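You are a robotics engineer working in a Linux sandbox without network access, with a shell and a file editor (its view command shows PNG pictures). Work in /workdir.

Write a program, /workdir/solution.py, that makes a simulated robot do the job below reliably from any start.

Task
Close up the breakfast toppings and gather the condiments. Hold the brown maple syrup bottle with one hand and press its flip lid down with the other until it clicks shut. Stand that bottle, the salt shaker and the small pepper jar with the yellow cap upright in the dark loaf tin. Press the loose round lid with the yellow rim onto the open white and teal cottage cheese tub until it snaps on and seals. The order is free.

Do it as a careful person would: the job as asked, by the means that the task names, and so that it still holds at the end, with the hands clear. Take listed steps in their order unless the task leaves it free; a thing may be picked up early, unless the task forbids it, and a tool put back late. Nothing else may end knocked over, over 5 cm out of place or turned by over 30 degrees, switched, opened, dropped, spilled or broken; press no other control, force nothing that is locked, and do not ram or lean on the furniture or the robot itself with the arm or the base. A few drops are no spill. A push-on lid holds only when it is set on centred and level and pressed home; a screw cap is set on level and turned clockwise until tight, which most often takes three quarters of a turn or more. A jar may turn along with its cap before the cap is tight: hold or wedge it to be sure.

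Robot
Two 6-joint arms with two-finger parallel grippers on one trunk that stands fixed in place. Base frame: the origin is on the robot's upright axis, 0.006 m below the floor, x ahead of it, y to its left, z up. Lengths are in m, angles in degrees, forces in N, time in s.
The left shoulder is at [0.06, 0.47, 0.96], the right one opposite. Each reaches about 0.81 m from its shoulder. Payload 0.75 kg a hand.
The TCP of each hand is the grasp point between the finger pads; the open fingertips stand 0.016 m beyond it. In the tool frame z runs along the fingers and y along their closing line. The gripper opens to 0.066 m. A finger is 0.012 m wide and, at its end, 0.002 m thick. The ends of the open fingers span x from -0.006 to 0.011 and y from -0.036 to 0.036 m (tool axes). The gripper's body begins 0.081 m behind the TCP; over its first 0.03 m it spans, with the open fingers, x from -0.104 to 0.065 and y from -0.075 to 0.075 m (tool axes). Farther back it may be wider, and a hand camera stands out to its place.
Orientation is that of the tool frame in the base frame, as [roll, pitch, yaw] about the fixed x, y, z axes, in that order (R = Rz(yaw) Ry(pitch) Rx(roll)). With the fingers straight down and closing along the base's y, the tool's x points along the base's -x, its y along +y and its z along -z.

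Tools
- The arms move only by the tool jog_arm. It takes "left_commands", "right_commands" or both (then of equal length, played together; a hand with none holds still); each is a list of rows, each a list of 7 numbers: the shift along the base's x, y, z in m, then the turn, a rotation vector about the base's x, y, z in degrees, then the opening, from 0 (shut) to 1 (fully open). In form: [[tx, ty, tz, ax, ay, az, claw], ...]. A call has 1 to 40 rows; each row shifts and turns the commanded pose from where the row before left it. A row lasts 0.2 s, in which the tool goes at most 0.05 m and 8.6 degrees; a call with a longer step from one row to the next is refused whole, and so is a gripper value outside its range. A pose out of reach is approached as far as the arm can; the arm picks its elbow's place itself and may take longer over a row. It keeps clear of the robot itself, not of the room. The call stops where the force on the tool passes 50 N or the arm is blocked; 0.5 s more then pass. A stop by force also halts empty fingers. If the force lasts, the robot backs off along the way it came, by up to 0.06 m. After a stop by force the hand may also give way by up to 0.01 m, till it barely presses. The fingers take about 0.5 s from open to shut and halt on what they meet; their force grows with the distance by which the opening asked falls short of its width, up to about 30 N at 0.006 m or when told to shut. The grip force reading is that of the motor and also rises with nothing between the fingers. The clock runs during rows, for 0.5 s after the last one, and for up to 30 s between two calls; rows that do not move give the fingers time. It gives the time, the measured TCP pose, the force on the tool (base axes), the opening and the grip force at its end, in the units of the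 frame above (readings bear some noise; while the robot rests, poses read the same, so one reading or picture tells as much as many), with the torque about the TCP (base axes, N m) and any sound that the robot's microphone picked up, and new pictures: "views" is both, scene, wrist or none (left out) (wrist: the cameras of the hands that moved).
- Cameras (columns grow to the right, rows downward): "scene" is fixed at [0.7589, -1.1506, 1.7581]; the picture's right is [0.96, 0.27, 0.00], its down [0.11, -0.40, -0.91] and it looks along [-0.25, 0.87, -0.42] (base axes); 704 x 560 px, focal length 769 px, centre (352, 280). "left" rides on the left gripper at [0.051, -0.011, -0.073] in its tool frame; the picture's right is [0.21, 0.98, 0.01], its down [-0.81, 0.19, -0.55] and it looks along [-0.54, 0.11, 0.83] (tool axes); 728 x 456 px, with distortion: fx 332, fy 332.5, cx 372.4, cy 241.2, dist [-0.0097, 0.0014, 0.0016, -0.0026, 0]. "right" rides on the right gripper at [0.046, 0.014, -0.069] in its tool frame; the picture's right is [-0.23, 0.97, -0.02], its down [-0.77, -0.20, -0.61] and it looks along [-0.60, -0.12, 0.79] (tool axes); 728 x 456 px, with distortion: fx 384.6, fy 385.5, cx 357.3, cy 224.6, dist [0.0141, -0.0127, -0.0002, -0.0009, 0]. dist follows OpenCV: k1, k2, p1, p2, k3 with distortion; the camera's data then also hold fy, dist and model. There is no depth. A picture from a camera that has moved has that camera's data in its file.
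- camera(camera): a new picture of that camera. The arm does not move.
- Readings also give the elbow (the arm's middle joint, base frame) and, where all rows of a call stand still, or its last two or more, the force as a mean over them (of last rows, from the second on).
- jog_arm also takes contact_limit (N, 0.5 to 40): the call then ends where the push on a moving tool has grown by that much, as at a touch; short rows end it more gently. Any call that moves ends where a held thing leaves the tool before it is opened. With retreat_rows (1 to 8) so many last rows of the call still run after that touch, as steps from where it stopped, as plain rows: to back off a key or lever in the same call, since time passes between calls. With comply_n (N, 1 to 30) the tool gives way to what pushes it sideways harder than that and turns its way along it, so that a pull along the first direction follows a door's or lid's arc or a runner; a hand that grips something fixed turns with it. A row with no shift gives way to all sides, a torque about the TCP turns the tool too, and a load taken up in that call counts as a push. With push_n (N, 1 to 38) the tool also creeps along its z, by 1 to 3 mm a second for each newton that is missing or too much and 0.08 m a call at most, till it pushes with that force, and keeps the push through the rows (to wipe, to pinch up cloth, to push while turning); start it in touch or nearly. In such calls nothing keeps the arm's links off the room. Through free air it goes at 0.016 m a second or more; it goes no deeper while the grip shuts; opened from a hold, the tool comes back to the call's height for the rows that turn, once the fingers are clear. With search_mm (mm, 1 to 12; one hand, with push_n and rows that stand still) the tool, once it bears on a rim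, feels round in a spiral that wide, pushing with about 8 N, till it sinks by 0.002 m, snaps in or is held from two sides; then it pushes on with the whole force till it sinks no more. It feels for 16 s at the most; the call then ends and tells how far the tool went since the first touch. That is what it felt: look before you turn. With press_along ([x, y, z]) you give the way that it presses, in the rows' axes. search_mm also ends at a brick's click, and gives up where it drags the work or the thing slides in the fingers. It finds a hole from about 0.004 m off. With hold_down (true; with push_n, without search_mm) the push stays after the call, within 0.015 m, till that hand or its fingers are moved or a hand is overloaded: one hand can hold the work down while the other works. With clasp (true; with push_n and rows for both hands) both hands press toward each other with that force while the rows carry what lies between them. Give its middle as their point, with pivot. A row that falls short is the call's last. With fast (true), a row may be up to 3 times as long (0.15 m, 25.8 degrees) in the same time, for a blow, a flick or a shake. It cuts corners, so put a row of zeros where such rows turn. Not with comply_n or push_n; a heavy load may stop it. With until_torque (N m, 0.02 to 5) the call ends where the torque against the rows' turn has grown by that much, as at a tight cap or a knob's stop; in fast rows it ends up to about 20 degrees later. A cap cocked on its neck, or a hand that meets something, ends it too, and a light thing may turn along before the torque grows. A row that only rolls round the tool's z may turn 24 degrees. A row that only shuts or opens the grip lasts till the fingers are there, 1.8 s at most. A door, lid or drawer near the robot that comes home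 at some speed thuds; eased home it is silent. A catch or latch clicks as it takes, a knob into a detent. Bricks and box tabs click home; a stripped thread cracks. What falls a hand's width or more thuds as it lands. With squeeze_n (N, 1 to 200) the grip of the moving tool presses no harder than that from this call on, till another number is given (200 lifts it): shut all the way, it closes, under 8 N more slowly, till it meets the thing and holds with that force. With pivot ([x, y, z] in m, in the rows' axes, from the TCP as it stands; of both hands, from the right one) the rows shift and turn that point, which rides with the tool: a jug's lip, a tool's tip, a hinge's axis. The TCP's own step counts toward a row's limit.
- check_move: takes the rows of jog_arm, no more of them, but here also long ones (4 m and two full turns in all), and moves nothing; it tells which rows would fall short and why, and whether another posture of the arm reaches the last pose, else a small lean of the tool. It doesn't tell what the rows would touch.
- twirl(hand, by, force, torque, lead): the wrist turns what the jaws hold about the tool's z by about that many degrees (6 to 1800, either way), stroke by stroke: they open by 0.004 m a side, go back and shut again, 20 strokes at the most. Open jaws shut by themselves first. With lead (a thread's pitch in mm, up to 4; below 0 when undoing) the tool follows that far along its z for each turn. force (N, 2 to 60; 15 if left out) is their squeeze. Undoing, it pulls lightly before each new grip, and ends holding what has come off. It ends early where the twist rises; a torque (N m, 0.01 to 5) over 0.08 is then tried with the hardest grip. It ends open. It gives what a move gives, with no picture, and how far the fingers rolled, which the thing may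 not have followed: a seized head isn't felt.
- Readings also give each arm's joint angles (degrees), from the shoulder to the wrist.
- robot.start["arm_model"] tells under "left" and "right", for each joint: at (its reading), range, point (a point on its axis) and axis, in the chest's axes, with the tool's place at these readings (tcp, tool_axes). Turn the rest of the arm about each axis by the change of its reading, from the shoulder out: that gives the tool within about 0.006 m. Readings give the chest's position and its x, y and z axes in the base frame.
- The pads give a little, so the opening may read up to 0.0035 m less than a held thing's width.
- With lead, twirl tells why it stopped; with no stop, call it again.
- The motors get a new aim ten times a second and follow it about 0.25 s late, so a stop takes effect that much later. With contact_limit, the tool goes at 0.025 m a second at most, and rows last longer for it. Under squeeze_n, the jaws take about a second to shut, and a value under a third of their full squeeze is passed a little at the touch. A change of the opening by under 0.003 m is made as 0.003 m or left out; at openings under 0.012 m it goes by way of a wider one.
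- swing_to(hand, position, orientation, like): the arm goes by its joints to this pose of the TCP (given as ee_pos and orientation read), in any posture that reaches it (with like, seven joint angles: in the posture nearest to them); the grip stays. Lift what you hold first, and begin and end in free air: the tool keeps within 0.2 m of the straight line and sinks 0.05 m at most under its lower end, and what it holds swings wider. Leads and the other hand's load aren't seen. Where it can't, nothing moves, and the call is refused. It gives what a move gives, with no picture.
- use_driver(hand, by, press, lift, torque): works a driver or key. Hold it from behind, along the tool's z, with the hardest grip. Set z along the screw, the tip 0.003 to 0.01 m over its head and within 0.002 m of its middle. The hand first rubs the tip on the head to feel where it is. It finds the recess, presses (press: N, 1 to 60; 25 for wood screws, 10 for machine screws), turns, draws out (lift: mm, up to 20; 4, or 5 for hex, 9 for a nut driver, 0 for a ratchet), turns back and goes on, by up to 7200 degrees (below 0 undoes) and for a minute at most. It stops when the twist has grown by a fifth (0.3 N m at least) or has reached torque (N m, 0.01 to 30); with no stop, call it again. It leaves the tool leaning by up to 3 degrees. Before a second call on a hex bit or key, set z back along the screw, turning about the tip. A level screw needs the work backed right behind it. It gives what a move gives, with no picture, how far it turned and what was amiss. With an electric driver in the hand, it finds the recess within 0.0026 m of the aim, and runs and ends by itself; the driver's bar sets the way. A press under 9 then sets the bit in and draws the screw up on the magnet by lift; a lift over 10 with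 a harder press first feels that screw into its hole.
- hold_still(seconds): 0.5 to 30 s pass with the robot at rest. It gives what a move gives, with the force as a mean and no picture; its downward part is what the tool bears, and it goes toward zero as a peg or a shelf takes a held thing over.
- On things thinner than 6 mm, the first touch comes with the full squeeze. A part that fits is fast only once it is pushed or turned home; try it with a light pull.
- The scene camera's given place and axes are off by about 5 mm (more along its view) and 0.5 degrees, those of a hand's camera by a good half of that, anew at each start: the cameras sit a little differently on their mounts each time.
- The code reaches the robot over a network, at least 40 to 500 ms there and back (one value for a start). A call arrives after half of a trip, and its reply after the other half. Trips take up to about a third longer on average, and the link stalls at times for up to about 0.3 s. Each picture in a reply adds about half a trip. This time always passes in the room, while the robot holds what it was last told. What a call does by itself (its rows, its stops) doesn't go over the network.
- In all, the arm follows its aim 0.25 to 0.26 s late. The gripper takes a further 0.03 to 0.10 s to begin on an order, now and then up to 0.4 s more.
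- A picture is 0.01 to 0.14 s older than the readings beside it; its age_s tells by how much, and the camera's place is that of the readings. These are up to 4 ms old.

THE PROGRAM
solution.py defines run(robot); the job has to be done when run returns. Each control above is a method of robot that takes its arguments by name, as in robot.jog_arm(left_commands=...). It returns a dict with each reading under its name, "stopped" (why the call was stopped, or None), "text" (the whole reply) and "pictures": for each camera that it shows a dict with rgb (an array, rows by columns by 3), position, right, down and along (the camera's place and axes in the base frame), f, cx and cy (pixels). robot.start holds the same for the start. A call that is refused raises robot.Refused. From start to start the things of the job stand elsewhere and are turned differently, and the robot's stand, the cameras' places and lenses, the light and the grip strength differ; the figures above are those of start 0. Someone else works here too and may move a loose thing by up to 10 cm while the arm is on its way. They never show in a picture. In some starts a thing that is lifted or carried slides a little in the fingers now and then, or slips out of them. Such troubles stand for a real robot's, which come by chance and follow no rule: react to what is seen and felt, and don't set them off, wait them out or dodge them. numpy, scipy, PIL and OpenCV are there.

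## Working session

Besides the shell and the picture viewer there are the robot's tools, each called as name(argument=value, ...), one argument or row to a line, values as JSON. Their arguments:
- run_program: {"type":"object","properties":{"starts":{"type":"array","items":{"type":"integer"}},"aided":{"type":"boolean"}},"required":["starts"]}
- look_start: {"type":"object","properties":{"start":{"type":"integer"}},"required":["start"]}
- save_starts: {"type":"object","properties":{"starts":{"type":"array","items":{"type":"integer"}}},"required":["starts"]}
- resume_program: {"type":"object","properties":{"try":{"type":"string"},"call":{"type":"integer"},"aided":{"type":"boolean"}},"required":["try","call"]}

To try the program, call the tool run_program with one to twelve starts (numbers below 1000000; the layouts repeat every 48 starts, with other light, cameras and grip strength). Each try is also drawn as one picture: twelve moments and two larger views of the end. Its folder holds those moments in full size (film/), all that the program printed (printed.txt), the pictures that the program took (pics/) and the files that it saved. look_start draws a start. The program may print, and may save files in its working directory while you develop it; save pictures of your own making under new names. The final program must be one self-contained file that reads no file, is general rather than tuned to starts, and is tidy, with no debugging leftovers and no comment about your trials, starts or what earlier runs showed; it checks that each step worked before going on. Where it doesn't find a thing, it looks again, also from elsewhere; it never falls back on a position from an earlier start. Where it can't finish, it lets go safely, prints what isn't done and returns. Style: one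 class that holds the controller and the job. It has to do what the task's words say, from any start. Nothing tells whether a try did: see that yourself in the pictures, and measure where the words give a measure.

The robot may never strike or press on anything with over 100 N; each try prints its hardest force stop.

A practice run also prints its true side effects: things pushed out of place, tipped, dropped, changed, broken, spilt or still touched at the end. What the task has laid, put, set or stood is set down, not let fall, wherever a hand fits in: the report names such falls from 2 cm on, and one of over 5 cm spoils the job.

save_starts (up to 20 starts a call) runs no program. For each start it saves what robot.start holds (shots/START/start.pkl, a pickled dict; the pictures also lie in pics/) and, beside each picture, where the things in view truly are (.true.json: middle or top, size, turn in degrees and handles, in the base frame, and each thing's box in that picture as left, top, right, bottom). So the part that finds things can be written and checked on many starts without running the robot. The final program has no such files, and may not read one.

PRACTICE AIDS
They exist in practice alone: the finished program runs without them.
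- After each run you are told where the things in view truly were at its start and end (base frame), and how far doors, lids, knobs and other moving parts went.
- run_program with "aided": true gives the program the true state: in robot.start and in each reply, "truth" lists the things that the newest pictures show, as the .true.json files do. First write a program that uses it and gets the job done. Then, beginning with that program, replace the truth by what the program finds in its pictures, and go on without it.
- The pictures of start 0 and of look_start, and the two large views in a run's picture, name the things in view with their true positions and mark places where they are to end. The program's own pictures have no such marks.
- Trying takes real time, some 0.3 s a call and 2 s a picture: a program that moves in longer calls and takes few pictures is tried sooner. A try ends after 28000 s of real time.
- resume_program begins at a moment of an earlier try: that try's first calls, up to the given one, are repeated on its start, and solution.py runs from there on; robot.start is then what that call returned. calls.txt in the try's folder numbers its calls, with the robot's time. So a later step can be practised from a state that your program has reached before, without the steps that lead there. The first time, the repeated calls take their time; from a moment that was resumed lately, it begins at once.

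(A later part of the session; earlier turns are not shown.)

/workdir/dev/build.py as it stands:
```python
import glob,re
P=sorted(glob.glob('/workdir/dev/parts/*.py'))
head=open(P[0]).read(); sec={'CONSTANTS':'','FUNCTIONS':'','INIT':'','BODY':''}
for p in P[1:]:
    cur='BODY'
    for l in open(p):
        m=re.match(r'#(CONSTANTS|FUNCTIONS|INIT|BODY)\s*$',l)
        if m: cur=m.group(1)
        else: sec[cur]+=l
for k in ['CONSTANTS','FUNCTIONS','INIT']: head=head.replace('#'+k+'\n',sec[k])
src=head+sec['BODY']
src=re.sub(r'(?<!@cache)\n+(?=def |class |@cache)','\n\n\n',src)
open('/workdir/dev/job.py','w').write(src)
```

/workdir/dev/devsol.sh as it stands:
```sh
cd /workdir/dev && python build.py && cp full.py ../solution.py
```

```bash
cd /workdir/dev && cat parts/80_lid.py; cat exp.py full.py
```

```text
#CONSTANTS

# The lid is too wide for the fingers. It is brought to stand out over an edge, and is pinched there with
# the lower finger BITE deep under it.
OVERHANG, BITE = {"counter": 0.024, "platform": 0.03}, 0.018

# The fingers' opening for shoving the lid. It can wedge between them, so they keep room to open further.
FORK = 0.059
#FUNCTIONS

def lid_radius(lid):
    return lid.size[0] * SIZES["lid"][0]


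def fork_reach(lid, roll):
    """How far behind the lid's middle the spread fingertips are when they touch its rim."""
    return np.sqrt(lid_radius(lid)**2 - FORK**2 / 4) + 0.0048 + 0.0025 * np.cos(roll)


def shoving_steps(contact, back, way, axes, opening):
    """Steps that set the fingertips down on the side `back` of a point and lead them some way beyond it."""
    start, end = contact + 0.012 * back, contact - way * back
    return [(tip - FINGERTIP * axes[:, 2], axes, opening)
            for tip in (start + 0.07 * UP, start + 0.02 * UP, *np.linspace(start, end, 4) + 0.002 * UP)]


def sliding_steps(lid, back, way, lean, roll):
    contact = lid.position + fork_reach(lid, roll) * back
    return shoving_steps(contact, back, way, tool_axes(bearing(back), lean, roll), FORK)


def clasping_steps(lid, fork, yaw):
    """Steps for both hands: the `fork` spreads its fingers behind the lid, on the side `yaw`, and the
    other hand brings its lower fingertip up against it."""
    back, axes = heading(yaw), tool_axes(yaw, 40 * DEG, 90 * DEG * SIDE[fork])
    contact = lid.position - lid_radius(lid) * back + OPENING / 2 * np.sign(axes[2, 1]) * axes[:, 1]
    return {fork: sliding_steps(lid, back, 0.002, -18 * DEG, 0.0),
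            OTHER[fork]: shoving_steps(contact, -back, 0.001, axes, OPENING)}


def lower_tip_step(tip, axes, opening):
    """The tool's position, axes and opening that put the lower fingertip at a point."""
    return tip - FINGERTIP * axes[:, 2] + opening / 2 * np.sign(axes[2, 1]) * axes[:, 1], axes, opening


def tilt_step(lid, far_edge, yaw, lean, roll, tilt, slack):
    """The step that has the lid's near edge between the fingers while it is tilted about its far edge."""
    radius, _, height = lid.size[0] * np.array(SIZES["lid"])
    axes, slant = tool_axes(yaw, lean * DEG, roll), (90 - lean - tilt) * DEG
    edge = far_edge + 2 * radius * (np.sin(tilt * DEG) * UP - np.cos(tilt * DEG) * heading(yaw))
    return lower_tip_step(edge + BITE * axes[:, 2], axes, min((height + BITE * np.sin(slant)) / np.cos(slant) + slack, OPENING))


def pinch_steps(lid, yaw, lean, roll):
    """Steps that reach under the lid's overhanging edge, tilt it up and pinch it."""
    far_edge = lid.position + lid_radius(lid) * heading(yaw)
    position, axes, opening = tilt_step(lid, far_edge - 0.005 * heading(yaw), yaw, lean, roll, 0, 0.012)
    steps = [(position - back * axes[:, 2], axes, opening) for back in (0.06, 0.03, 0)]
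    return steps + [tilt_step(lid, far_edge, yaw, min(lean + tilt / 2, 45), roll, tilt, -0.002)
                    for tilt in (0, 10, 20, 30, 40, 45)]


def laying_steps(lid, tub, yaw, roll):
    """Steps that hook the lid over the tub's far rim, lower it and draw the finger out from under it."""
    radius, ahead, top = lid_radius(lid), heading(yaw), tub_top(tub)
    far_edge = top + (radius + 0.004) * ahead - 0.005 * UP
    steps = [tilt_step(lid, far_edge + shift, yaw, 70, roll, tilt, slack) for shift, tilt, slack in (
        (0.04 * UP, 30, 0), (0, 30, 0), (-0.003 * ahead, 24, 0.002), (-0.003 * ahead, 16, 0.004), (-0.002 * ahead, 10, 0.008))]
    return steps + [lower_tip_step(top + (inset - radius) * ahead + rise * UP, tool_axes(yaw, lean * DEG, roll), 0.09 - lean / 1000)
                    for lean, inset, rise in ((64, 0.012, 0.005), (60, 0.003, 0.004), (52, -0.002, 0.003),
                                              (42, -0.006, 0.002), (38, -0.02, 0.002))]

#BODY

    # ---------------------------------------------------------------- the tub's lid

    def steps_cost(self, hand, steps, touch, scale=0.008):
        path = self.trace(hand, (step[:2] for step in steps))
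        if path is None:
            return np.inf
        return strain(path).max() + self.crowding(hand, path, [step[2] for step in steps], touch=touch, scale=scale).max()

    def take_steps(self, hand, steps, tolerance=None):
        for position, axes, self.opening[hand] in steps:
            self.line(hand, position, axes, 0.008, tolerance)

    def cheapest(self, options, touch):
        """The best of some options, each made of a cost of its own, a hand and its steps."""
        best = (np.inf, None, None)
        for cost, hand, steps in sorted(options, key=first):
            if cost < best[0]:
                best = min(best, (cost + self.steps_cost(hand, steps, touch), hand, steps), key=first)
        return best

    def touch_lid(self, spots, way):
        """Lead the shut fingertips to the lid and on by some way. A spot is a cost, a point and a side."""
        lid, options = self.things["lid"], []
        for (cost, point, side), hand, lean, turn, roll in product(spots, HANDS, range(0, 61, 10), (-30, 0, 30), (-90, 0, 90)):
            axes = tool_axes(bearing(point - SHOULDER[hand][0]) + turn * DEG, lean * DEG, roll * DEG)
            contact, balls = point + 0.04 * side - FINGERTIP * axes[:, 2], self.hand_balls(hand, 0)
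            for _ in range(4):
                contact = contact - (distance_to(lid, contact + balls[:, :3] @ axes.T) - balls[:, 3]).min() * side
            stops = contact + np.array([0.012 * side + 0.04 * UP, 0.012 * side, -way * side])
            cost += (lean / 35)**2 + abs(turn) / 200 + abs(roll) / 600 + (axes[:2, 2] @ side[:2] / 0.35)**4
            options.append((cost, hand, [(stop, axes, 0.0) for stop in stops]))
        _, hand, steps = self.cheapest(options, ["lid", "tub"])
        steps = self.hover("lid", hand, steps)
        self.set_fingers(hand, 0)
        self.take_steps(hand, steps[:1], 0.002)
        self.take_steps(hand, steps[1:], None if side[2] else 0.003)
        return hand

    def hover(self, name, hand, steps):
        """Go to the first of some steps on a thing, and give the others as they fit it from there."""
        require(hand, f"the {name} is out of reach")
        thing = self.things[name]
        self.park(OTHER[hand])
        self.opening[hand] = 0 if self.load[hand] else OPENING
        self.go(hand, self.trace(hand, [steps[0][:2]])[0])
        shift = self.confirm(name, hand).position - thing.position
        return [(position + shift, axes, opening) for position, axes, opening in steps[1:]]

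    def plan_slide(self, lid, shift):
        back, way = -unit(shift), np.linalg.norm(shift)
        options = [((lean / 45)**2, hand, sliding_steps(lid, back, way, lean * DEG, roll))
                   for hand, lean, roll in product(HANDS, range(-30, 41, 10), (0, np.pi))]
        return self.cheapest(options, ["counter", "lid"])

    def sliding_cost(self, lid, shift):
        points = skin(lid) + np.linspace(0.15, 1, 8)[:, None, None] * shift
        gap = min(distance_to(other, points).min() for other in self.things.values() if other.name != "lid")
        cost = squeeze(gap) + 3 * (on_map(self.clutter_gaps[0.04], points) < 0).any()
        return 2 + cost + self.plan_slide(lid, shift)[0] if cost < 6 else np.inf

    def touch_down(self, hand, steps):
        self.take_steps(hand, steps[:1], 0.003)
        self.take_steps(hand, steps[1:2])
        self.push(hand, 1, rest=6)

    def slide_lid(self, goal):
        """Shove the lid over the counter with both fingertips."""
        shift = goal.position - self.things["lid"].position
        _, hand, steps = self.plan_slide(self.things["lid"], shift)
        steps = self.hover("lid", hand, steps)
        self.touch_down(hand, steps)
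        self.push(hand, 1, steps[-1][0] - 0.004 * unit(shift))
        self.push(hand, 1, steps[-1][0] - 0.002 * unit(shift))
        self.set_fingers(hand, OPENING)
        self.line(hand, self.pose(hand)[0] + 0.05 * UP - 0.018 * unit(shift))
        self.things["lid"] = goal
        self.locate("lid", hand)

    def plan_laying(self, lid, hand, roll):
        options = (laying_steps(lid, self.things["tub"], yaw * DEG, roll) for yaw in range(-120, 121, 10))
        return min(((self.steps_cost(hand, steps, ["tub"]), steps) for steps in options), key=first)

    def edge_spots(self, lid):
        """Where at the counter's edge the lid lies or can be slid to, with the costs of that."""
        excess = self.edge + lid_radius(lid) - lid.position @ self.inward - OVERHANG["counter"]
        ready = -0.005 < excess < 0.012
        spots = [(0, lid)] if ready else []
        for aside in 0.03 * np.arange(-7, 8):
            if aside or not ready:
                shift = excess * self.inward + aside * np.cross(UP, self.inward)
                spots.append((6 * abs(aside) + self.sliding_cost(lid, shift), moved(lid, shift)))
        return spots

    def plan_pinch(self, lid):
        """By which hand, where at an edge and how the lid is best pinched."""
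        if not self.over_counter(lid.position):
            top, yaw, spots = "platform", np.pi, [(0, lid)]
        else:
            top, yaw, spots = "counter", bearing(self.inward), self.edge_spots(lid)
        best = (np.inf, None, None, None)
        with self.supposing("lid", None):
            for hand, roll in product(HANDS, (-90 * DEG, 90 * DEG)):
                laying = self.plan_laying(lid, hand, -roll if lid.upturned else roll)[0]
                for (cost, spot), turn, lean in product(spots, (0, -15, 15), (45, 38, 31, 25)):
                    cost += laying + abs(turn) / 30 + ((45 - lean) / 12)**2
                    if cost < best[0]:
                        stance = (yaw + turn * DEG, lean, roll)
                        cost += self.steps_cost(hand, pinch_steps(spot, *stance), [top])
                        best = min(best, (cost, hand, spot, stance), key=first)
        return best

    def clasp_cost(self, lid):
        """The cost of both hands clasping the lid at a place, and the best bearing for it."""
        fork, touch = nearer_hand(self.things["tub"].position), ["counter", "platform", "lid"]
        touch += ["tub"] if lid.position[2] > self.counter + 0.07 else []
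        options = []
        for swing in range(30, 101, 10):
            yaw = bearing(SHOULDER[fork][0] - lid.position) - SIDE[fork] * swing * DEG
            costs = (self.steps_cost(hand, steps[::2], touch) for hand, steps in clasping_steps(lid, fork, yaw).items())
            options.append(((swing / 60 - 1)**2 + sum(costs), yaw))
        return min(options)

    def plan_clasp(self, lid):
        """Where the lid is to lie for both hands to reach it, and from which bearing they do."""
        best = (*self.clasp_cost(lid), lid)
        for way, angle in product((0.04, 0.08, 0.12, 0.17, 0.23, 0.3), range(0, 360, 15)):
            shift = way * heading(angle * DEG)
            if 10 * way + 2 < best[0] and self.over_counter(lid.position + shift, 0.05):
                cost, yaw = self.clasp_cost(moved(lid, shift))
                if 10 * way + cost < best[0]:
                    cost += 10 * way + self.sliding_cost(lid, shift)
                    best = min(best, (cost, yaw, moved(lid, shift)), key=first)
        return best

    def plan_unclasp(self, lid):
        """Where the clasped lid is to go: on the tub, or else to the platform's edge to be pinched there."""
        goal = changed(lid, position=tub_top(self.things["tub"]) - 0.004 * UP)
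        best = (*self.clasp_cost(goal), goal)
        for y in np.linspace(-0.12, 0.12, 7):
            x = PLATFORM_FRONT + OVERHANG["platform"] - lid_radius(lid)
            goal = changed(lid, position=np.array([x, y, PLATFORM_TOP]))
            cost, yaw = self.clasp_cost(goal)
            best = min(best, (3 + cost + self.plan_pinch(goal)[0], yaw, goal), key=first)
        return best

    def clasped_at(self, fork):
        """Where the lid is against the spread fingertips, and on which side they are."""
        position, axes = self.pose(fork)
        yaw = bearing(np.cross(axes[:, 1], UP))
        return position + FINGERTIP * axes[:, 2] - fork_reach(self.things["lid"], 0.0) * heading(yaw) - 0.001 * UP, yaw

    def step_clasp(self, fork, holds, goal, yaw):
        """Move the clasped lid a little. `holds` are the hands' poses round it.

        Their distance is left as the pushing finger has made it: a harder clasp would buckle the soft arms.
        """
        pusher, (centre, old_yaw) = OTHER[fork], self.clasped_at(fork)
        position, axes = self.pose(pusher)
        give = np.array([(position - centre) @ heading(old_yaw) - holds[pusher][0][0], 0,
                         (self.reading[pusher + "_width"] - OPENING) / 2 * abs(axes[2, 1])])
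        paths = {hand: self.straight_path(hand, self.posture(hand), goal + rot_z(yaw) @ (place + give * (hand == pusher)),
                                          rot_z(yaw) @ stance, step=1) for hand, (place, stance) in holds.items()}
        require(all(paths.values()) and self.follow(paths, rest=1), "the clasp was stopped")
        self.things["lid"] = changed(self.things["lid"], position=goal)

    def lead_clasp(self, fork, holds, corners):
        """Lead the clasped lid round some corners, each a place, a bearing and the length of the steps to it."""
        for goal, yaw, step in corners:
            here, there = np.r_[self.clasped_at(fork)], np.r_[goal, yaw]
            for stage in np.linspace(here, there, 2 + int(np.linalg.norm((there - here) * [1, 1, 1, 0.15]) / step))[1:]:
                self.step_clasp(fork, holds, stage[:3], stage[3])

    def clasp_lid(self, yaw, goal, goal_yaw):
        """Clasp the lid lightly between the fingertips of both hands and set it down level at its goal."""
        fork = nearer_hand(self.things["tub"].position)
        for hand, steps in clasping_steps(self.things["lid"], fork, yaw).items():
            self.opening[hand] = OPENING
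            self.go(hand, self.trace(hand, [steps[0][:2]])[0])
        for hand, steps in clasping_steps(self.confirm("lid", fork), fork, yaw).items():
            self.touch_down(hand, steps[1:])
            self.push(hand, 1, steps[-1][0])
        start, above, back = self.clasped_at(fork)[0], goal.position + 0.028 * UP, rot_z(-yaw)
        holds = {hand: (back @ (self.pose(hand)[0] - start), back @ self.pose(hand)[1]) for hand in HANDS}
        lead, lifted = partial(self.lead_clasp, fork, holds), (np.r_[start[:2], above[2]], yaw, 0.012)
        self.set_fingers(OTHER[fork], 0.02, rest=12, squeeze_n=2.5)
        arrived = (self.attempt(lead, [(start + 0.01 * UP, yaw, 0.003), lifted, (above, goal_yaw, 0.01)])
                   and self.attempt(self.confirm, "lid", fork))
        self.attempt(lead, [(goal.position, goal_yaw, 0.004)] if arrived else [lifted, (start, yaw, 0.008)])
        self.heard = ""
        self.opening = dict.fromkeys(HANDS, OPENING)
        self.follow(dict.fromkeys(HANDS, []), rest=3, squeeze_n=200)
        for hand, side in ((OTHER[fork], -0.03), (fork, 0.03)):
            self.line(hand, self.pose(hand)[0] + side * heading(self.clasped_at(fork)[1]) + 0.01 * UP, step=0.006)
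        require(arrived, "the clasped lid did not get to its goal")
        self.things["lid"] = goal
        self.locate("lid")

    def lay_lid(self):
        """Bring the lid a stage nearer to lying on the tub, with one hand where there is room for that."""
        lid = self.things["lid"]
        cost, hand, spot, stance = self.plan_pinch(lid)
        lay = partial(self.pinch_lid, hand, stance)
        if cost > 7 and not lid.upturned and self.over_counter(lid.position):
            (taking, yaw, start), (leaving, goal_yaw, goal) = self.plan_clasp(lid), self.plan_unclasp(lid)
            if taking + leaving < 2 * cost - 4:
                cost, spot, lay = max(taking, leaving), start, partial(self.clasp_lid, yaw, goal, goal_yaw)
        require(cost < 20, "there is no room to take the lid")
        if spot is lid:
            lay()
        else:
            self.slide_lid(spot)

    def pinch_lid(self, hand, stance):
        """Pinch the lid where it overhangs the edge, and lay it on the tub."""
        steps = self.hover("lid", hand, pinch_steps(self.things["lid"], *stance))
        self.take_steps(hand, steps[:2], 0.0015)
        self.take_steps(hand, steps[2:])
        require(self.set_fingers(hand, 0) > 0.002, "the fingers missed the lid")
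        lid = self.things.pop("lid")
        radius, upper = lid_radius(lid), np.sign(self.pose(hand)[1][2, 1]) * (-1 if lid.upturned else 1)
        self.load[hand] = changed(lid, axes=rotation([-upper * 80 * DEG, 0, 0]), position=np.array([0, -0.012 * upper, radius - 0.006]))
        self.put_back = partial(self.lower_lid, hand, -stance[2] if lid.upturned else stance[2])
        self.line(hand, self.pose(hand)[0] + 0.03 * UP)
        self.put_back()

    def lower_lid(self, hand, roll):
        """Carry the pinched lid to the tub and let it down on the rim."""
        lid = self.load[hand]
        steps = self.hover("tub", hand, self.plan_laying(lid, hand, roll)[1])
        self.take_steps(hand, [(*steps[0][:2], 0.0)], 0.0015)
        self.load[hand], self.heard = None, ""
        self.things["lid"] = changed(lid, position=tub_top(self.things["tub"]) - 0.004 * UP, axes=np.eye(3), upturned=False)
        self.take_steps(hand, steps[1:], 0.002)

    def inspect_lid(self):
        """Measure how the lid lies on the tub."""
        lid = self.things["lid"]
        views = self.look_at(lid.position, 0.2, 3)
        lid = self.search_near(lid, views, 0.03)
        lid = self.refine(lid, [view for view in views if view.camera in HANDS], [0.003] * 3, (0.08, 0.08, 0), np.geomspace(0.004, 0.0007, 16))
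        require(lid.fit > 0.7 * lid.usual, "the lid is not on the tub")
        self.things["lid"] = lid
        return lid

    def seal_tub(self):
        """Nudge the lid until it has dropped over the rim, press it home, and see that it is level."""
        lid, tub = self.inspect_lid(), self.things["tub"]
        if tilt(lid) > 2.5 * DEG:
            radius, low_side = lid_radius(lid), bearing(lid.axes[:, 2])
            spots = []
            for swing in np.arange(-75, 76, 25) * DEG:
                side = heading(low_side + swing)
                spots.append((2 * swing**2, lid.position + radius * side - (radius * side @ lid.axes[:, 2] + 0.002) * UP, side))
            hand = self.touch_lid(spots, np.clip((lid.position - tub.position) @ heading(low_side), 0.003, 0.008) + 0.002)
            position = self.pose(hand)[0]
            position += 0.012 * heading(bearing(position - lid.position))
            self.line(hand, position)
            self.line(hand, position + 0.04 * UP)
        elif "snap" in self.heard:
            self.placed.add("lid")
        else:
            require(self.press(self.touch_lid([(0, middle(lid), UP)], 0.003)), "the lid did not snap on")
from rec import *
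from job import *
K={'tub':'dairy tub','lid':'tublid','bottle':'maple flavor bottle','jar':'spice jar','salt':'salt shaker','tin':'loaf tin'}
def sg(g): return f'{g.hand[0]} h{g.height} l{g.lean/DEG:.0f} r{g.roll/DEG:.0f} c{getattr(g,"cost",0):.1f} q{(g.path[1]/DEG).round()}'
def st(t): return f'{t.name} {t.position} yaw{bearing(t.axes[:,0])/DEG:.0f} tilt{np.arccos(min(1,t.axes[2,2]))/DEG:.1f} fit{t.fit:.2f}/{getattr(t,"usual",0):.2f} s{t.sight:.1f}'
N=[]; WATCH=True
class Quit(BaseException): pass
class X(Job):
    def plan_carry(s,n,goals):
        r=super().plan_carry(n,goals); log('PLAN',n,round(r[0],1),sg(r[1]),'->',sg(r[2]),r[2].thing.position); return r
    def confirm(s,n,h):
        p=s.things[n].position; r=super().confirm(n,h); log('CONFIRM',st(r),'shift',((r.position-p)*1e3).round(1)); return r
    def notice(s,v):
        r=super().notice(v)
        for n in s.doubts if r else (): log('NOTICED',st(s.things[n]))
        return r
    def locate(s,n,*a):
        p=s.things[n].position; r=super().locate(n,*a); log('LOCATED',st(s.things[n]),'shift',((s.things[n].position-p)*1e3).round(1)); return r
    def take_stock(s):
        super().take_stock(); log('counter',s.counter,'edge',s.edge,s.inward,{h:sum(a.camera==b.camera==h for a,b,_,_ in s.ties) for h in HANDS})
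        for n,t in s.things.items(): log('FOUND',st(t),t.size,((t.position-s.robot.truth[K[n]]['centre'])[:2]*1e3).round() if K[n] in s.robot.truth else '',round(t.flap/DEG))
    def plan_pinch(s,lid):
        r=super().plan_pinch(lid)
        if lid is s.things['lid']: log('PINCHPLAN',round(r[0],1),r[1],r[2] and r[2].position,r[3] and np.array(r[3])/[DEG,1,DEG])
        return r
    def plan_clasp(s,lid):
        r=super().plan_clasp(lid); log('CLASPPLAN',round(r[0],1),r[2].position-lid.position,round(r[1]/DEG)); return r
    def plan_unclasp(s,lid):
        r=super().plan_unclasp(lid); log('CLASPPLAN to',round(r[0],1),r[2].position,round(r[1]/DEG)); return r
    def step_clasp(s,lid,*a):
        super().step_clasp(lid,*a)
        t=s.robot.truth['tublid']; c,y=s.clasped_at(lid); F=[np.array(s.reading[h+'_contact_force']) for h in HANDS]
        log('CLASPED z',round(a[1][2],3),'true',((np.array(t['centre'])-[0,0,.0045]-a[1])*1e3).round(),'tilt',t.get('tilt'),'w',s.reading[OTHER[lid]+'_width'],s.reading[OTHER[lid]+'_grasp_force'])
    def inspect_lid(s):
        r=super().inspect_lid(); log('INSPECT',st(s.things['lid']),st(s.things['tub']),'rel',((s.things['lid'].position-s.things['tub'].position)*1e3).round(1)); return r
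    def check_load(s,h):
        a=s.load[h]; super().check_load(h); b=s.load[h]; t=s.robot.truth[K[a.name]]; c=carried(b,s.pose(h))
        log('LOAD',a.name,'same' if a is b else f'SLID {((b.position-a.position)*1e3).round(1)} {(turn_between(a.axes,b.axes)/DEG).round(1)} fit {b.fit:.2f}','vs true',((c.position+c.axes[:,2]*c.size[2]*SIZES[c.name][2]/2-t['centre'])*1e3).round(1),round(tilt(c)/DEG),t.get('tilt'))
    def plan_righting(s,t):
        r=super().plan_righting(t); log('RIGHTING',round(r[0],1),sg(r[1]),r[2][-1].position); return r
    def attempt(s,step,*a):
        f=getattr(step,'func',step).__name__
        if f not in('let_go','park','take_stock','set_down','lower_lid','lead_clasp','confirm'): dump(s)
        log('STEP',f,[x for x in getattr(step,'args',a) if isinstance(x,str)])
        def w():
            try: step(*a)
            except Exception as e:
                log('TROUBLE',repr(e)); N.append(1)
                if len(N)>3 or 'no room' in str(e): raise Quit
                raise
        return super().attempt(w)
def begin(robot):
    r=Rec(robot)
    if robot.start['time_s']<1: return r,X(r),False
    j=X.__new__(X); j.robot=r; j.reading=robot.start; j.views=[]; j.ties=[]
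    p=open('/workdir/dev/resume.txt').read().strip(); restore(j,p); r.L=r.L*(1+int(p.split('/s')[-1][:-4])); return r,j,True
def go_on(robot):
    r,j,resumed=begin(robot)
    if resumed:
        j.take_stock=lambda:None
        for k,v in dict(heard='',doubts=set(),put_back=None,placed={n for n in GRIPS if n in j.things and j.in_tin(j.things[n])}).items(): vars(j).setdefault(k,v)
    try: j.do()
    except Quit: print('gave up (dev)')
    finally: dump(j); r.save()
import sys
sys.path.insert(0,'/workdir/dev')
from exp import go_on as run
```

```bash
cd /workdir && sh dev/devsol.sh
```

```text
(no output)
```

run_program(
  starts=[27,9,11,0,3,4],
  aided=true,
)

```text
start 27: the program ran to its end; ended at 447 s after 158 calls; force stops 0; side effects: syrup bottle is still touched; picture: runs/058_start27/film.png
truly, at the start (base frame, m): maple flavor bottle middle [0.278, 0.095, 0.878], turned 7.0 degrees; maple flavor bottle flip lid middle [0.274, 0.123, 0.972], turned to 114.3 degrees (shut 0.0, open 150.0); loaf tin top [0.53, 0.163, 0.804], turned -58.0 degrees; spice jar middle [0.284, 0.216, 0.847], turned 62.0 degrees; salt shaker middle [0.273, -0.126, 0.844], turned 179.0 degrees; dairy tub middle [0.448, -0.136, 0.851], turned 177.0 degrees; lid middle [0.284, 0.216, 0.888], turned 62.0 degrees; lid middle [0.299, -0.261, 0.805], turned -110.0 degrees; loaf tin middle [0.53, 0.163, 0.833], turned -58.0 degrees; cereal bowl middle [0.517, -0.324, 0.831], turned -133.0 degrees
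truly, at the end (base frame, m): maple flavor bottle middle [0.285, 0.093, 0.901], turned 6.0 degrees; maple flavor bottle flip lid middle [0.285, 0.091, 0.982], turned to -0.0 degrees (shut 0.0, open 150.0); spice jar middle [0.529, 0.16, 0.851], turned 138.0 degrees; salt shaker middle [0.562, 0.108, 0.848], turned 160.0 degrees; dairy tub middle [0.448, -0.136, 0.851], turned 177.0 degrees; lid middle [0.529, 0.16, 0.892], turned 138.0 degrees; loaf tin middle [0.53, 0.163, 0.833], turned -58.0 degrees; lid middle [0.299, -0.261, 0.805], turned -110.0 degrees; biscuit ring middle [0.631, 0.339, 0.837], turned -28.0 degrees
truly, parts that move: maple flavor bottle flip lid turns from 0 (shut) to 150 (open) degrees: 114.3 at the start, -0 to 114.3 on the way, -0 at the end; island middle drawer slides from 0 (shut) to 373 (open) mm: 0 at the start, 0 to 0 on the way, 0 at the end
Trouble: no free way for the arm
Trouble: no free way for the arm
Trouble: no free way for the arm
gave up (dev)

start 9: the program ran to its end; ended at 758 s after 283 calls; force stops 0; side effects: none; picture: runs/058_start9/film.png
truly, at the start (base frame, m): maple flavor bottle middle [0.444, -0.436, 0.989], turned 92.0 degrees; maple flavor bottle flip lid middle [0.408, -0.438, 1.09], turned to 132.0 degrees (shut 0.0, open 150.0); loaf tin top [0.64, -0.575, 0.906], turned -1.0 degrees; spice jar middle [0.371, -0.62, 0.954], turned 52.0 degrees; salt shaker middle [0.638, -0.268, 0.948], turned -20.0 degrees; dairy tub middle [0.486, -0.726, 0.959], turned -140.0 degrees; lid middle [0.371, -0.62, 1.001], turned 52.0 degrees
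truly, at the end (base frame, m): maple flavor bottle middle [0.575, -0.566, 0.993], turned 58.0 degrees; maple flavor bottle flip lid middle [0.576, -0.567, 1.085], turned to -0.0 degrees (shut 0.0, open 150.0); spice jar middle [0.642, -0.576, 0.959], turned 13.0 degrees; salt shaker middle [0.711, -0.575, 0.952], turned -1.0 degrees; dairy tub middle [0.486, -0.726, 0.959], turned -139.0 degrees; lid middle [0.486, -0.726, 1.015], turned -64.0 degrees
truly, parts that move: maple flavor bottle flip lid turns from 0 (shut) to 150 (open) degrees: 132 at the start, -0 to 132.2 on the way, -0 at the end; island left drawer slides from 0 (shut) to 419 (open) mm: 0 at the start, 0 to 0 on the way, 0 at the end; island middle drawer slides from 0 (shut) to 419 (open) mm: 0 at the start, 0 to 0 on the way, 0 at the end; island right drawer slides from 0 (shut) to 419 (open) mm: 0 at the start, 0 to 0 on the way, 0 at the end
All done.

start 11: the program ran to its end; ended at 687 s after 245 calls; force stops 0; side effects: none; picture: runs/058_start11/film.png
truly, at the start (base frame, m): maple flavor bottle middle [0.471, -0.35, 0.998], turned -53.0 degrees; maple flavor bottle flip lid middle [0.502, -0.327, 1.097], turned to 142.8 degrees (shut 0.0, open 150.0); loaf tin top [0.733, -0.584, 0.913], turned 38.0 degrees; spice jar middle [0.514, -0.597, 0.962], turned -124.0 degrees; salt shaker middle [0.645, -0.306, 0.954], turned -77.0 degrees; dairy tub middle [0.451, -0.66, 0.967], turned 149.0 degrees; lid middle [0.514, -0.597, 1.01], turned -124.0 degrees
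truly, at the end (base frame, m): maple flavor bottle middle [0.678, -0.628, 1.002], turned -80.0 degrees; maple flavor bottle flip lid middle [0.678, -0.628, 1.096], turned to -0.0 degrees (shut 0.0, open 150.0); loaf tin top [0.723, -0.576, 0.913], turned 42.0 degrees; spice jar middle [0.717, -0.583, 0.967], turned -24.0 degrees; salt shaker middle [0.762, -0.541, 0.959], turned -55.0 degrees; dairy tub middle [0.448, -0.66, 0.967], turned 150.0 degrees; lid middle [0.448, -0.66, 1.024], turned -72.0 degrees
truly, parts that move: maple flavor bottle flip lid turns from 0 (shut) to 150 (open) degrees: 142.8 at the start, -0 to 142.9 on the way, -0 at the end; island middle drawer slides from 0 (shut) to 427 (open) mm: 0 at the start, 0 to 0 on the way, 0 at the end; island right drawer slides from 0 (shut) to 427 (open) mm: 0 at the start, 0 to 0 on the way, 0 at the end
All done.

start 0: the program ran to its end; ended at 630 s after 239 calls; force stops 2, the hardest at 50 N; side effects: none; picture: runs/058_start0/film.png
truly, at the start (base frame, m): maple flavor bottle middle [0.45, 0.551, 1.017], turned -43.0 degrees; maple flavor bottle flip lid middle [0.474, 0.577, 1.123], turned to 126.0 degrees (shut 0.0, open 150.0); loaf tin top [0.674, 0.608, 0.933], turned -6.0 degrees; spice jar middle [0.355, 0.768, 0.982], turned 1.0 degrees; salt shaker middle [0.307, 0.295, 0.972], turned 141.0 degrees; dairy tub middle [0.504, 0.235, 0.987], turned -17.0 degrees; pastry blender middle [0.417, -0.33, 0.944], turned -94.0 degrees; lid middle [0.355, 0.768, 1.03], turned 1.0 degrees; kitchen scale tare button middle [0.572, -0.394, 0.949], slid to -0.0 (shut 0.0, open 0.002); lid middle [0.36, 0.131, 0.933], turned -50.0 degrees; kitchen scale middle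 [0.665, -0.336, 0.938], turned -91.0 degrees; loaf tin middle [0.674, 0.608, 0.966], turned -6.0 degrees; flour ramekin middle [0.367, -0.082, 0.953], turned -69.0 degrees
truly, at the end (base frame, m): maple flavor bottle middle [0.607, 0.614, 1.022], turned -94.0 degrees; maple flavor bottle flip lid middle [0.607, 0.614, 1.118], turned to 5.2 degrees (shut 0.0, open 150.0); spice jar middle [0.662, 0.612, 0.986], turned 55.0 degrees; salt shaker middle [0.724, 0.599, 0.977], turned -150.0 degrees; dairy tub middle [0.503, 0.234, 0.987], turned -19.0 degrees; pastry blender middle [0.417, -0.33, 0.944], turned -94.0 degrees; lid middle [0.503, 0.234, 1.044], turned -24.0 degrees; kitchen scale tare button middle [0.572, -0.394, 0.949], slid to -0.0 (shut 0.0, open 0.002)
truly, parts that move: maple flavor bottle flip lid turns from 0 (shut) to 150 (open) degrees: 126 at the start, 3.4 to 126.1 on the way, 5.2 at the end; kitchen scale tare button slides from 0 (shut) to 2 (open) mm: -0 at the start, -0 to -0 on the way, -0 at the end; island middle drawer slides from 0 (shut) to 429 (open) mm: 0 at the start, 0 to 0 on the way, 0 at the end; island right drawer slides from 0 (shut) to 429 (open) mm: 0 at the start, 0 to 0 on the way, 0 at the end
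Trouble: the flip lid did not click
All done.

start 3: the program ran to its end; ended at 546 s after 229 calls; force stops 0; side effects: none; picture: runs/058_start3/film.png
truly, at the start (base frame, m): maple flavor bottle middle [0.321, -0.012, 0.985], turned -155.0 degrees; maple flavor bottle flip lid middle [0.338, -0.047, 1.08], turned to 147.7 degrees (shut 0.0, open 150.0); spice jar middle [0.325, 0.345, 0.951], turned 128.0 degrees; salt shaker middle [0.259, -0.085, 0.945], turned 101.0 degrees; dairy tub middle [0.524, -0.204, 0.955], turned 153.0 degrees; lid middle [0.325, 0.345, 0.997], turned 128.0 degrees; rolling pin middle [0.4, 0.581, 0.928], turned -120.0 degrees; flour ramekin middle [0.307, -0.66, 0.922], turned -112.0 degrees; cereal bowl middle [0.555, -0.389, 0.934], turned -78.0 degrees; lid middle [0.303, -0.202, 0.903], turned -129.0 degrees; butter pack middle [0.619, -0.531, 0.918], turned -115.0 degrees; teaspoon middle [0.558, -0.635, 0.906], turned -34.0 degrees; pastry blender middle [0.374, -0.809, 0.913], turned -94.0 degrees
truly, at the end (base frame, m): maple flavor bottle middle [0.463, -0.012, 0.989], turned 139.0 degrees; maple flavor bottle flip lid middle [0.463, -0.012, 1.08], turned to -0.0 degrees (shut 0.0, open 150.0); loaf tin top [0.519, 0.032, 0.903], turned -142.0 degrees; spice jar middle [0.51, 0.026, 0.955], turned 27.0 degrees; salt shaker middle [0.566, 0.065, 0.95], turned 59.0 degrees; dairy tub middle [0.525, -0.204, 0.955], turned 153.0 degrees; rolling pin middle [0.4, 0.581, 0.928], turned -120.0 degrees; flour ramekin middle [0.307, -0.66, 0.922], turned -112.0 degrees; cereal bowl middle [0.555, -0.389, 0.934], turned -78.0 degrees; lid middle [0.525, -0.204, 1.011], turned -133.0 degrees
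truly, parts that move: maple flavor bottle flip lid turns from 0 (shut) to 150 (open) degrees: 147.7 at the start, -0 to 147.8 on the way, -0 at the end; kitchen scale tare button slides from 0 (shut) to 2 (open) mm: -0 at the start, -0 to -0 on the way, -0 at the end; island middle drawer slides from 0 (shut) to 416 (open) mm: 0 at the start, 0 to 0 on the way, 0 at the end; island left drawer slides from 0 (shut) to 416 (open) mm: 0 at the start, 0 to 0 on the way, 0 at the end; island right drawer slides from 0 (shut) to 416 (open) mm: 0 at the start, 0 to 0 on the way, 0 at the end
All done.

start 4: the program ran to its end; ended at 515 s after 197 calls; force stops 0; side effects: none; picture: runs/058_start4/film.png
truly, at the start (base frame, m): maple flavor bottle middle [0.407, 0.043, 1.005], turned 30.0 degrees; maple flavor bottle flip lid middle [0.391, 0.07, 1.112], turned to 110.7 degrees (shut 0.0, open 150.0); spice jar middle [0.357, 0.117, 0.97], turned -13.0 degrees; salt shaker middle [0.419, -0.112, 0.963], turned -108.0 degrees; dairy tub middle [0.61, -0.107, 0.975], turned 84.0 degrees; rolling pin middle [0.347, 0.548, 0.947], turned -56.0 degrees; lid middle [0.438, -0.28, 0.922], turned -92.0 degrees; lid middle [0.357, 0.117, 1.017], turned -13.0 degrees; flour ramekin middle [0.537, -0.681, 0.942], turned -44.0 degrees; biscuit ring middle [0.66, 0.437, 0.957], turned -2.0 degrees; loaf tin middle [0.587, 0.233, 0.954], turned -1.0 degrees; cereal bowl middle [0.653, -0.319, 0.955], turned -57.0 degrees
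truly, at the end (base frame, m): maple flavor bottle middle [0.525, 0.238, 1.009], turned 59.0 degrees; maple flavor bottle flip lid middle [0.526, 0.238, 1.102], turned to -0.0 degrees (shut 0.0, open 150.0); loaf tin top [0.587, 0.233, 0.922], turned -1.0 degrees; spice jar middle [0.59, 0.23, 0.974], turned 6.0 degrees; salt shaker middle [0.656, 0.23, 0.967], turned -69.0 degrees; dairy tub middle [0.61, -0.107, 0.975], turned 84.0 degrees; rolling pin middle [0.347, 0.548, 0.947], turned -56.0 degrees
truly, parts that move: maple flavor bottle flip lid turns from 0 (shut) to 150 (open) degrees: 110.7 at the start, -0 to 110.7 on the way, -0 at the end; island middle drawer slides from 0 (shut) to 423 (open) mm: 0 at the start, 0 to 0 on the way, 0 at the end
All done.
```

```bash
cd /workdir && cut -c1-220 runs/058_start27/dev.txt | grep -v "^TRUE\|^STATE" | tail -32; echo; cut -c1-220 runs/058_start0/dev.txt | grep -v "^STATE" | sed -n '/shut_bottle/,/lay_lid/p' | head -70
```

```text
  #140 403.1 check_load/check_load/take_pictures l1 [0.2841, 0.1039, 0.9861] F[2.4, -0.5, 2.3] w0.0343 33.5  
LOAD bottle SLID [2.4 1.4 8.2] [-1.1  4.1  0.1] fit 0.61 vs true [ 6.7 -1.6 -0. ] 3 3
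  #141 405.7 attempt/set_down/line l3 [0.2852, 0.0994, 0.981] F[0.5, 0.3, -12.0] w0.0343 33.1  
      TRUE maple flavor bottle [0.283, 0.092, 0.903] by [ 4. -1. -5.] tilt 0 yaw 6.0 
  #142 407.3 set_down/line/settle l3 [0.2843, 0.0984, 0.9833] F[1.8, -3.0, -11.7] w0.0343 33.4  
      TRUE maple flavor bottle [0.281, 0.09, 0.905] by [-2. -2.  2.] tilt 1 yaw 5.0 
  #143 409.1 attempt/set_down/line l4 [0.2837, 0.1001, 0.9728] F[2.7, -0.3, 2.6] w0.0343 33.0  
      TRUE maple flavor bottle [0.281, 0.092, 0.894] by [  0.   2. -11.] tilt 1 yaw 6.0 
  #144 410.6 set_down/line/settle l3 [0.284, 0.1002, 0.9668] F[-0.5, 2.2, 1.1] w0.0343 33.0  
      TRUE maple flavor bottle [0.284, 0.094, 0.888] by [ 3.  2. -6.] tilt 2 yaw 5.0 
  #145 412.4 attempt/set_down/line l4 [0.2844, 0.098, 0.9568] F[2.3, 0.1, 6.5] w0.0343 32.7  
      TRUE maple flavor bottle [0.283, 0.091, 0.878] by [ -1.  -3. -10.] tilt 1 yaw 6.0 
  #146 414.2 set_down/release/set_fingers l3 [0.284, 0.0982, 0.9538] F[-6.1, 3.3, 2.3] w0.066 0.1  
  #147 416.2 set_down/release/line l5 [0.307, 0.1262, 0.9792] F[-1.6, -1.2, -9.0] w0.066 0.1  
  #148 420.5 locate/look_at/go l16 [0.2728, 0.1623, 1.0174] F[13.0, -9.2, 2.4] w0.066 0.2  
  #149 421.8 locate/look_at/take_pictures l1 [0.2728, 0.1623, 1.0174] F[13.0, -8.0, 2.0] w0.066 0.1  
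  #150 427.1 locate/look_at/go l19 [0.2045, 0.0766, 1.002] F[-0.1, -1.9, 6.5] w0.066 0.1  
  #151 428.3 locate/look_at/take_pictures l1 [0.2045, 0.0766, 1.0019] F[0.2, -0.7, 5.9] w0.066 0.0  
LOCATED bottle [0.2923 0.0895 0.7992] yaw9 tilt0.0 fit0.71/0.64 s3.0 shift [ 3.6 -1.2  0. ]
STEP let_go ['right']
  #152 430.8 attempt/let_go/relax r1 [0.2569, -0.4728, 1.2593] F[-1.0, 2.3, -12.8] w0.0657 0.1  
STEP carry ['bottle']
PLAN bottle 1.5 l h0.169 l60 r180 c0.1 q[-35.  21. 103. -64.  75. -59.] -> l h0.169 l60 r180 c0.2 q[-51.  38.  72.  60.  86.  69.] [0.5109 0.205  0.8035]
  #153 437.2 pick_up/grasp/go l25 [0.317, 0.1327, 0.9786] F[2.7, -0.7, 5.9] w0.066 0.1  
  #154 438.4 confirm/confirm/take_pictures l1 [0.317, 0.1327, 0.9785] F[2.4, -1.6, 5.4] w0.066 0.0  
CONFIRM bottle [0.2909 0.0892 0.7992] yaw9 tilt0.0 fit0.71/0.64 s3.0 shift [-1.4 -0.3  0. ]
  #155 441.1 pick_up/grasp/line l4 [0.3072, 0.1257, 0.9705] F[3.5, -0.8, 5.5] w0.0551 0.0  
  #156 443.3 pick_up/grasp/line l6 [0.288, 0.0998, 0.953] F[3.8, -0.3, 4.9] w0.0551 0.0  
  #157 445.0 pick_up/grasp/set_fingers l3 [0.2877, 0.0995, 0.9531] F[1.0, 0.9, 5.4] w0.0343 32.1  
  #158 446.9 attempt/carry/line l4 [0.2887, 0.1, 0.9747] F[-0.7, -1.2, -12.8] w0.0343 32.9  
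      TRUE maple flavor bottle [0.285, 0.093, 0.9] by [ 1.  2. 22.] tilt 1 yaw 6.0 
TROUBLE RuntimeError('no free way for the arm')

STEP shut_bottle []
PLAN bottle 4.7 l h0.169 l45 r0 c0.3 q[ -5. -12. 107.  40.  61. -64.] -> l h0.169 l45 r0 c0.3 q[-45.  13.  77. -42.  73.  71.] [0.3094 0.0296 0.9278]
  #60 196.7 pick_up/grasp/go l40 [0.4116, 0.5314, 1.1536] F[-0.7, -1.6, 6.0] w0.0658 0.1  
  #61 197.8 pick_up/grasp/go l2 [0.422, 0.5298, 1.13] F[-1.7, -0.8, 5.1] w0.0658 0.1  
  #62 198.7 confirm/confirm/take_pictures l1 [0.4221, 0.5298, 1.1299] F[-0.2, -0.7, 6.6] w0.0658 0.0  
CONFIRM bottle [0.4546 0.5527 0.9278] yaw-43 tilt0.0 fit0.65/0.65 s8.8 shift [0.7 0.6 0. ]
  #63 200.7 pick_up/grasp/line l3 [0.4318, 0.5341, 1.1199] F[-11.4, -1.0, -5.9] w0.0598 0.1  
  #64 202.0 grasp/line/settle l3 [0.433, 0.5342, 1.1227] F[-8.8, 3.1, -5.7] w0.0598 0.0  
  #65 203.7 pick_up/grasp/line l5 [0.4456, 0.5477, 1.1028] F[-0.1, -1.6, 6.6] w0.0598 0.1  
  #66 205.0 grasp/line/settle l3 [0.4461, 0.5492, 1.0987] F[-6.0, -1.7, 0.7] w0.0598 0.0  
  #67 206.2 grasp/line/settle l3 [0.4472, 0.5495, 1.1011] F[-4.4, 1.7, 2.5] w0.0598 0.0  
  #68 207.7 pick_up/grasp/set_fingers l3 [0.4472, 0.5495, 1.1011] F[-1.7, -0.4, 4.9] w0.0395 30.1  
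  #69 209.2 shut_bottle/carry/line l4 [0.4472, 0.548, 1.1289] F[0.6, 0.9, -11.7] w0.0395 30.0  
      TRUE maple flavor bottle [0.45, 0.549, 1.045] by [ 0. -2. 27.] tilt 1 yaw -43.0 
  #70 219.9 carry/set_down/go l40 [0.3618, 0.1153, 1.243] F[-15.7, 12.0, -21.2] w0.0395 30.4  
      TRUE maple flavor bottle [0.357, 0.113, 1.154] by [ -93. -436.  109.] tilt 5 yaw -176.0 
  #71 223.1 carry/set_down/go l13 [0.316, 0.0387, 1.1289] F[17.6, -16.4, 4.4] w0.0395 30.0  
      TRUE maple flavor bottle [0.311, 0.028, 1.038] by [ -46.  -85. -116.] tilt 3 yaw 159.0 
  #72 224.0 check_load/check_load/take_pictures l1 [0.316, 0.0387, 1.1289] F[18.5, -16.8, 4.8] w0.0395 29.9  
LOAD bottle SLID [-6.3 -0.5  6.9] [-0.4 -3.7 -0.8] fit 0.57 vs true [3.8 0.7 0.6] 3 3
  #73 226.1 carry/set_down/line l3 [0.3077, 0.0345, 1.1389] F[2.9, -1.5, -11.7] w0.0398 29.9  
      TRUE maple flavor bottle [0.306, 0.026, 1.048] by [-5. -2. 10.] tilt 1 yaw 160.0 
  #74 227.6 carry/set_down/line l4 [0.3059, 0.0354, 1.1214] F[17.7, -16.3, 4.6] w0.0395 30.0  
      TRUE maple flavor bottle [0.304, 0.029, 1.031] by [ -2.   3. -17.] tilt 0 yaw 160.0 
  #75 228.9 set_down/line/settle l3 [0.3067, 0.0364, 1.1196] F[10.9, -9.7, -2.3] w0.0395 29.9  
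      TRUE maple flavor bottle [0.306, 0.031, 1.028] by [ 2.  2. -3.] tilt 1 yaw 160.0 
  #76 230.4 carry/set_down/line l4 [0.3061, 0.0349, 1.1086] F[14.9, -13.7, 5.7] w0.0395 29.9  
      TRUE maple flavor bottle [0.305, 0.028, 1.018] by [ -1.  -3. -10.] tilt 1 yaw 160.0 
  #77 231.8 set_down/release/set_fingers l3 [0.3061, 0.0344, 1.1106] F[14.9, -14.1, 6.6] w0.0655 0.0  
  #78 233.3 set_down/release/line l4 [0.3151, 0.0578, 1.1395] F[0.3, -2.4, -7.9] w0.0655 0.1  
  #79 237.5 locate/look_at/go l17 [0.3109, 0.1285, 1.1481] F[-7.6, 9.7, -8.0] w0.0655 0.1  
  #80 238.4 locate/look_at/take_pictures l1 [0.3109, 0.1285, 1.1481] F[-9.5, 10.4, -7.6] w0.0655 0.1  
  #81 243.6 locate/look_at/go l20 [0.2019, 0.0705, 1.204] F[0.8, 12.8, -8.6] w0.0655 0.2  
  #82 244.5 locate/look_at/take_pictures l1 [0.2019, 0.0705, 1.204] F[-0.4, 11.9, -8.0] w0.0655 0.0  
LOCATED bottle [0.3095 0.028  0.9278] yaw159 tilt0.0 fit0.60/0.65 s2.9 shift [ 0.1 -1.6  0. ]
STEP shut_bottle []
  #83 248.9 shut_bottle/grasp/go l14 [0.2413, 0.0571, 1.0535] F[-2.5, 10.9, 0.0] w0.0655 0.1  
  #84 249.9 confirm/confirm/take_pictures l1 [0.2413, 0.0571, 1.0535] F[-2.2, 11.4, 0.0] w0.0655 0.1  
CONFIRM bottle [0.3126 0.0261 0.9278] yaw159 tilt0.0 fit0.60/0.65 s2.9 shift [ 3.1 -1.9  0. ]
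  #85 252.1 shut_bottle/grasp/line l4 [0.2572, 0.0522, 1.051] F[-2.1, 13.4, -0.3] w0.0655 0.1  
  #86 254.3 shut_bottle/grasp/line l8 [0.3075, 0.035, 1.032] F[-4.2, 13.3, 0.3] w0.0655 0.1  
  #87 255.6 grasp/line/settle l3 [0.307, 0.0336, 1.0324] F[-3.3, 8.6, 1.3] w0.0655 0.0  
  #88 256.9 grasp/line/settle l3 [0.3064, 0.033, 1.0332] F[-1.2, 7.3, 0.9] w0.0655 0.1  
  #89 258.4 shut_bottle/grasp/set_fingers l3 [0.3067, 0.0328, 1.0334] F[-1.6, 1.8, 2.4] w0.0481 29.8  
  #90 263.1 attempt/shut_bottle/go r18 [0.2799, -0.0604, 1.1595] F[-9.2, -12.3, -12.2] w0.0 23.9  
  #91 265.4 attempt/shut_bottle/line r8 [0.2806, -0.0641, 1.1139] F[8.0, 15.5, 8.0] w0.0 23.3  
  #92 267.1 attempt/shut_bottle/line r5 [0.291, -0.0432, 1.1251] F[-7.9, -13.8, -9.6] w0.0 24.0  
  #93 268.5 attempt/shut_bottle/line r4 [0.2959, -0.0253, 1.1389] F[-8.5, -15.2, -10.5] w0.0 23.4  
      TRUE maple flavor bottle flip lid [0.296, -0.001, 1.127] by [3. 7. 5.] tilt None yaw None 103.1
  #94 270.0 attempt/shut_bottle/line r4 [0.302, -0.0088, 1.148] F[-9.3, -17.2, -12.6] w0.0 23.3  
      TRUE maple flavor bottle flip lid [0.3, 0.011, 1.128] by [ 4. 12.  1.] tilt None yaw None 66.2
  #95 271.3 attempt/shut_bottle/line r3 [0.3087, 0.0047, 1.1466] F[-10.3, -18.7, -12.8] w0.0 23.2  
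      TRUE maple flavor bottle flip lid [0.303, 0.019, 1.125] by [ 3.  8. -3.] tilt None yaw None 42.4
  #96 272.4 attempt/shut_bottle/line r2 [0.3117, 0.0124, 1.1404] F[-10.2, -17.8, -10.4] w0.0 23.5  
      TRUE maple flavor bottle flip lid [0.305, 0.024, 1.119] by [ 2.  5. -6.] tilt None yaw None 21.2
  #97 273.5 attempt/shut_bottle/line r2 [0.3131, 0.0182, 1.1357] F[-7.8, -13.8, -5.9] w0.0 23.3  
      TRUE maple flavor bottle flip lid [0.306, 0.026, 1.114] by [ 1.  2. -5.] tilt None yaw None 7.0
  #98 277.8 shut_bottle/press/push r18 [0.3138, 0.0206, 1.1339] F[7.2, 12.1, 24.0] w0.0 23.4  
      TRUE maple flavor bottle flip lid [0.306, 0.027, 1.113] by [ 0.  1. -1.] tilt None yaw None 4.4
  #99 282.0 shut_bottle/press/push r18 [0.3135, 0.0201, 1.1331] F[9.5, 16.8, 36.0] w0.0 23.3  
  #100 286.3 shut_bottle/press/push r18 [0.3134, 0.0202, 1.1324] F[10.2, 17.2, 45.8] w0.0 23.1  
  #101 287.4 shut_bottle/press/push r18 [0.3137, 0.0192, 1.1337] F[-3.5, -7.8, -6.1] w0.0 0.1 stopped in row 2 (right hand): the force on the tool passed its limit at 50 N (the readings are from after the stop); the comm
  #102 290.4 shut_bottle/press/push r12 [0.3137, 0.0195, 1.1328] F[6.7, 12.5, 21.6] w0.0 0.0  ['stops so far: 1, the hardest at 50 N']
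  #103 294.7 shut_bottle/press/push r18 [0.3129, 0.0185, 1.1332] F[2.9, 2.1, 12.0] w0.0 0.1  ['stops so far: 1, the hardest at 50 N']
  #104 296.4 shut_bottle/press/line r5 [0.313, 0.0187, 1.1517] F[-10.3, -17.1, -12.3] w0.0 0.1  ['stops so far: 1, the hardest at 50 N']
  #105 297.7 press/line/settle r3 [0.3131, 0.0166, 1.1724] F[-7.3, -15.3, -10.8] w0.0 0.0  ['stops so far: 1, the hardest at 50 N']
  #106 302.6 shut_bottle/park/go r21 [0.2614, -0.4696, 1.243] F[9.5, 0.2, 13.3] w0.0 0.0  ['stops so far: 1, the hardest at 50 N']
  #107 304.1 shut_bottle/release/set_fingers l3 [0.3063, 0.0329, 1.0324] F[-1.2, 1.1, -0.4] w0.066 0.0  ['stops so far: 1, the hardest at 50 N']
  #108 306.1 shut_bottle/release/line l7 [0.2495, 0.0574, 1.0585] F[2.5, -15.3, -2.4] w0.066 0.0  ['stops so far: 1, the hardest at 50 N']
TROUBLE RuntimeError('the flip lid did not click')
```

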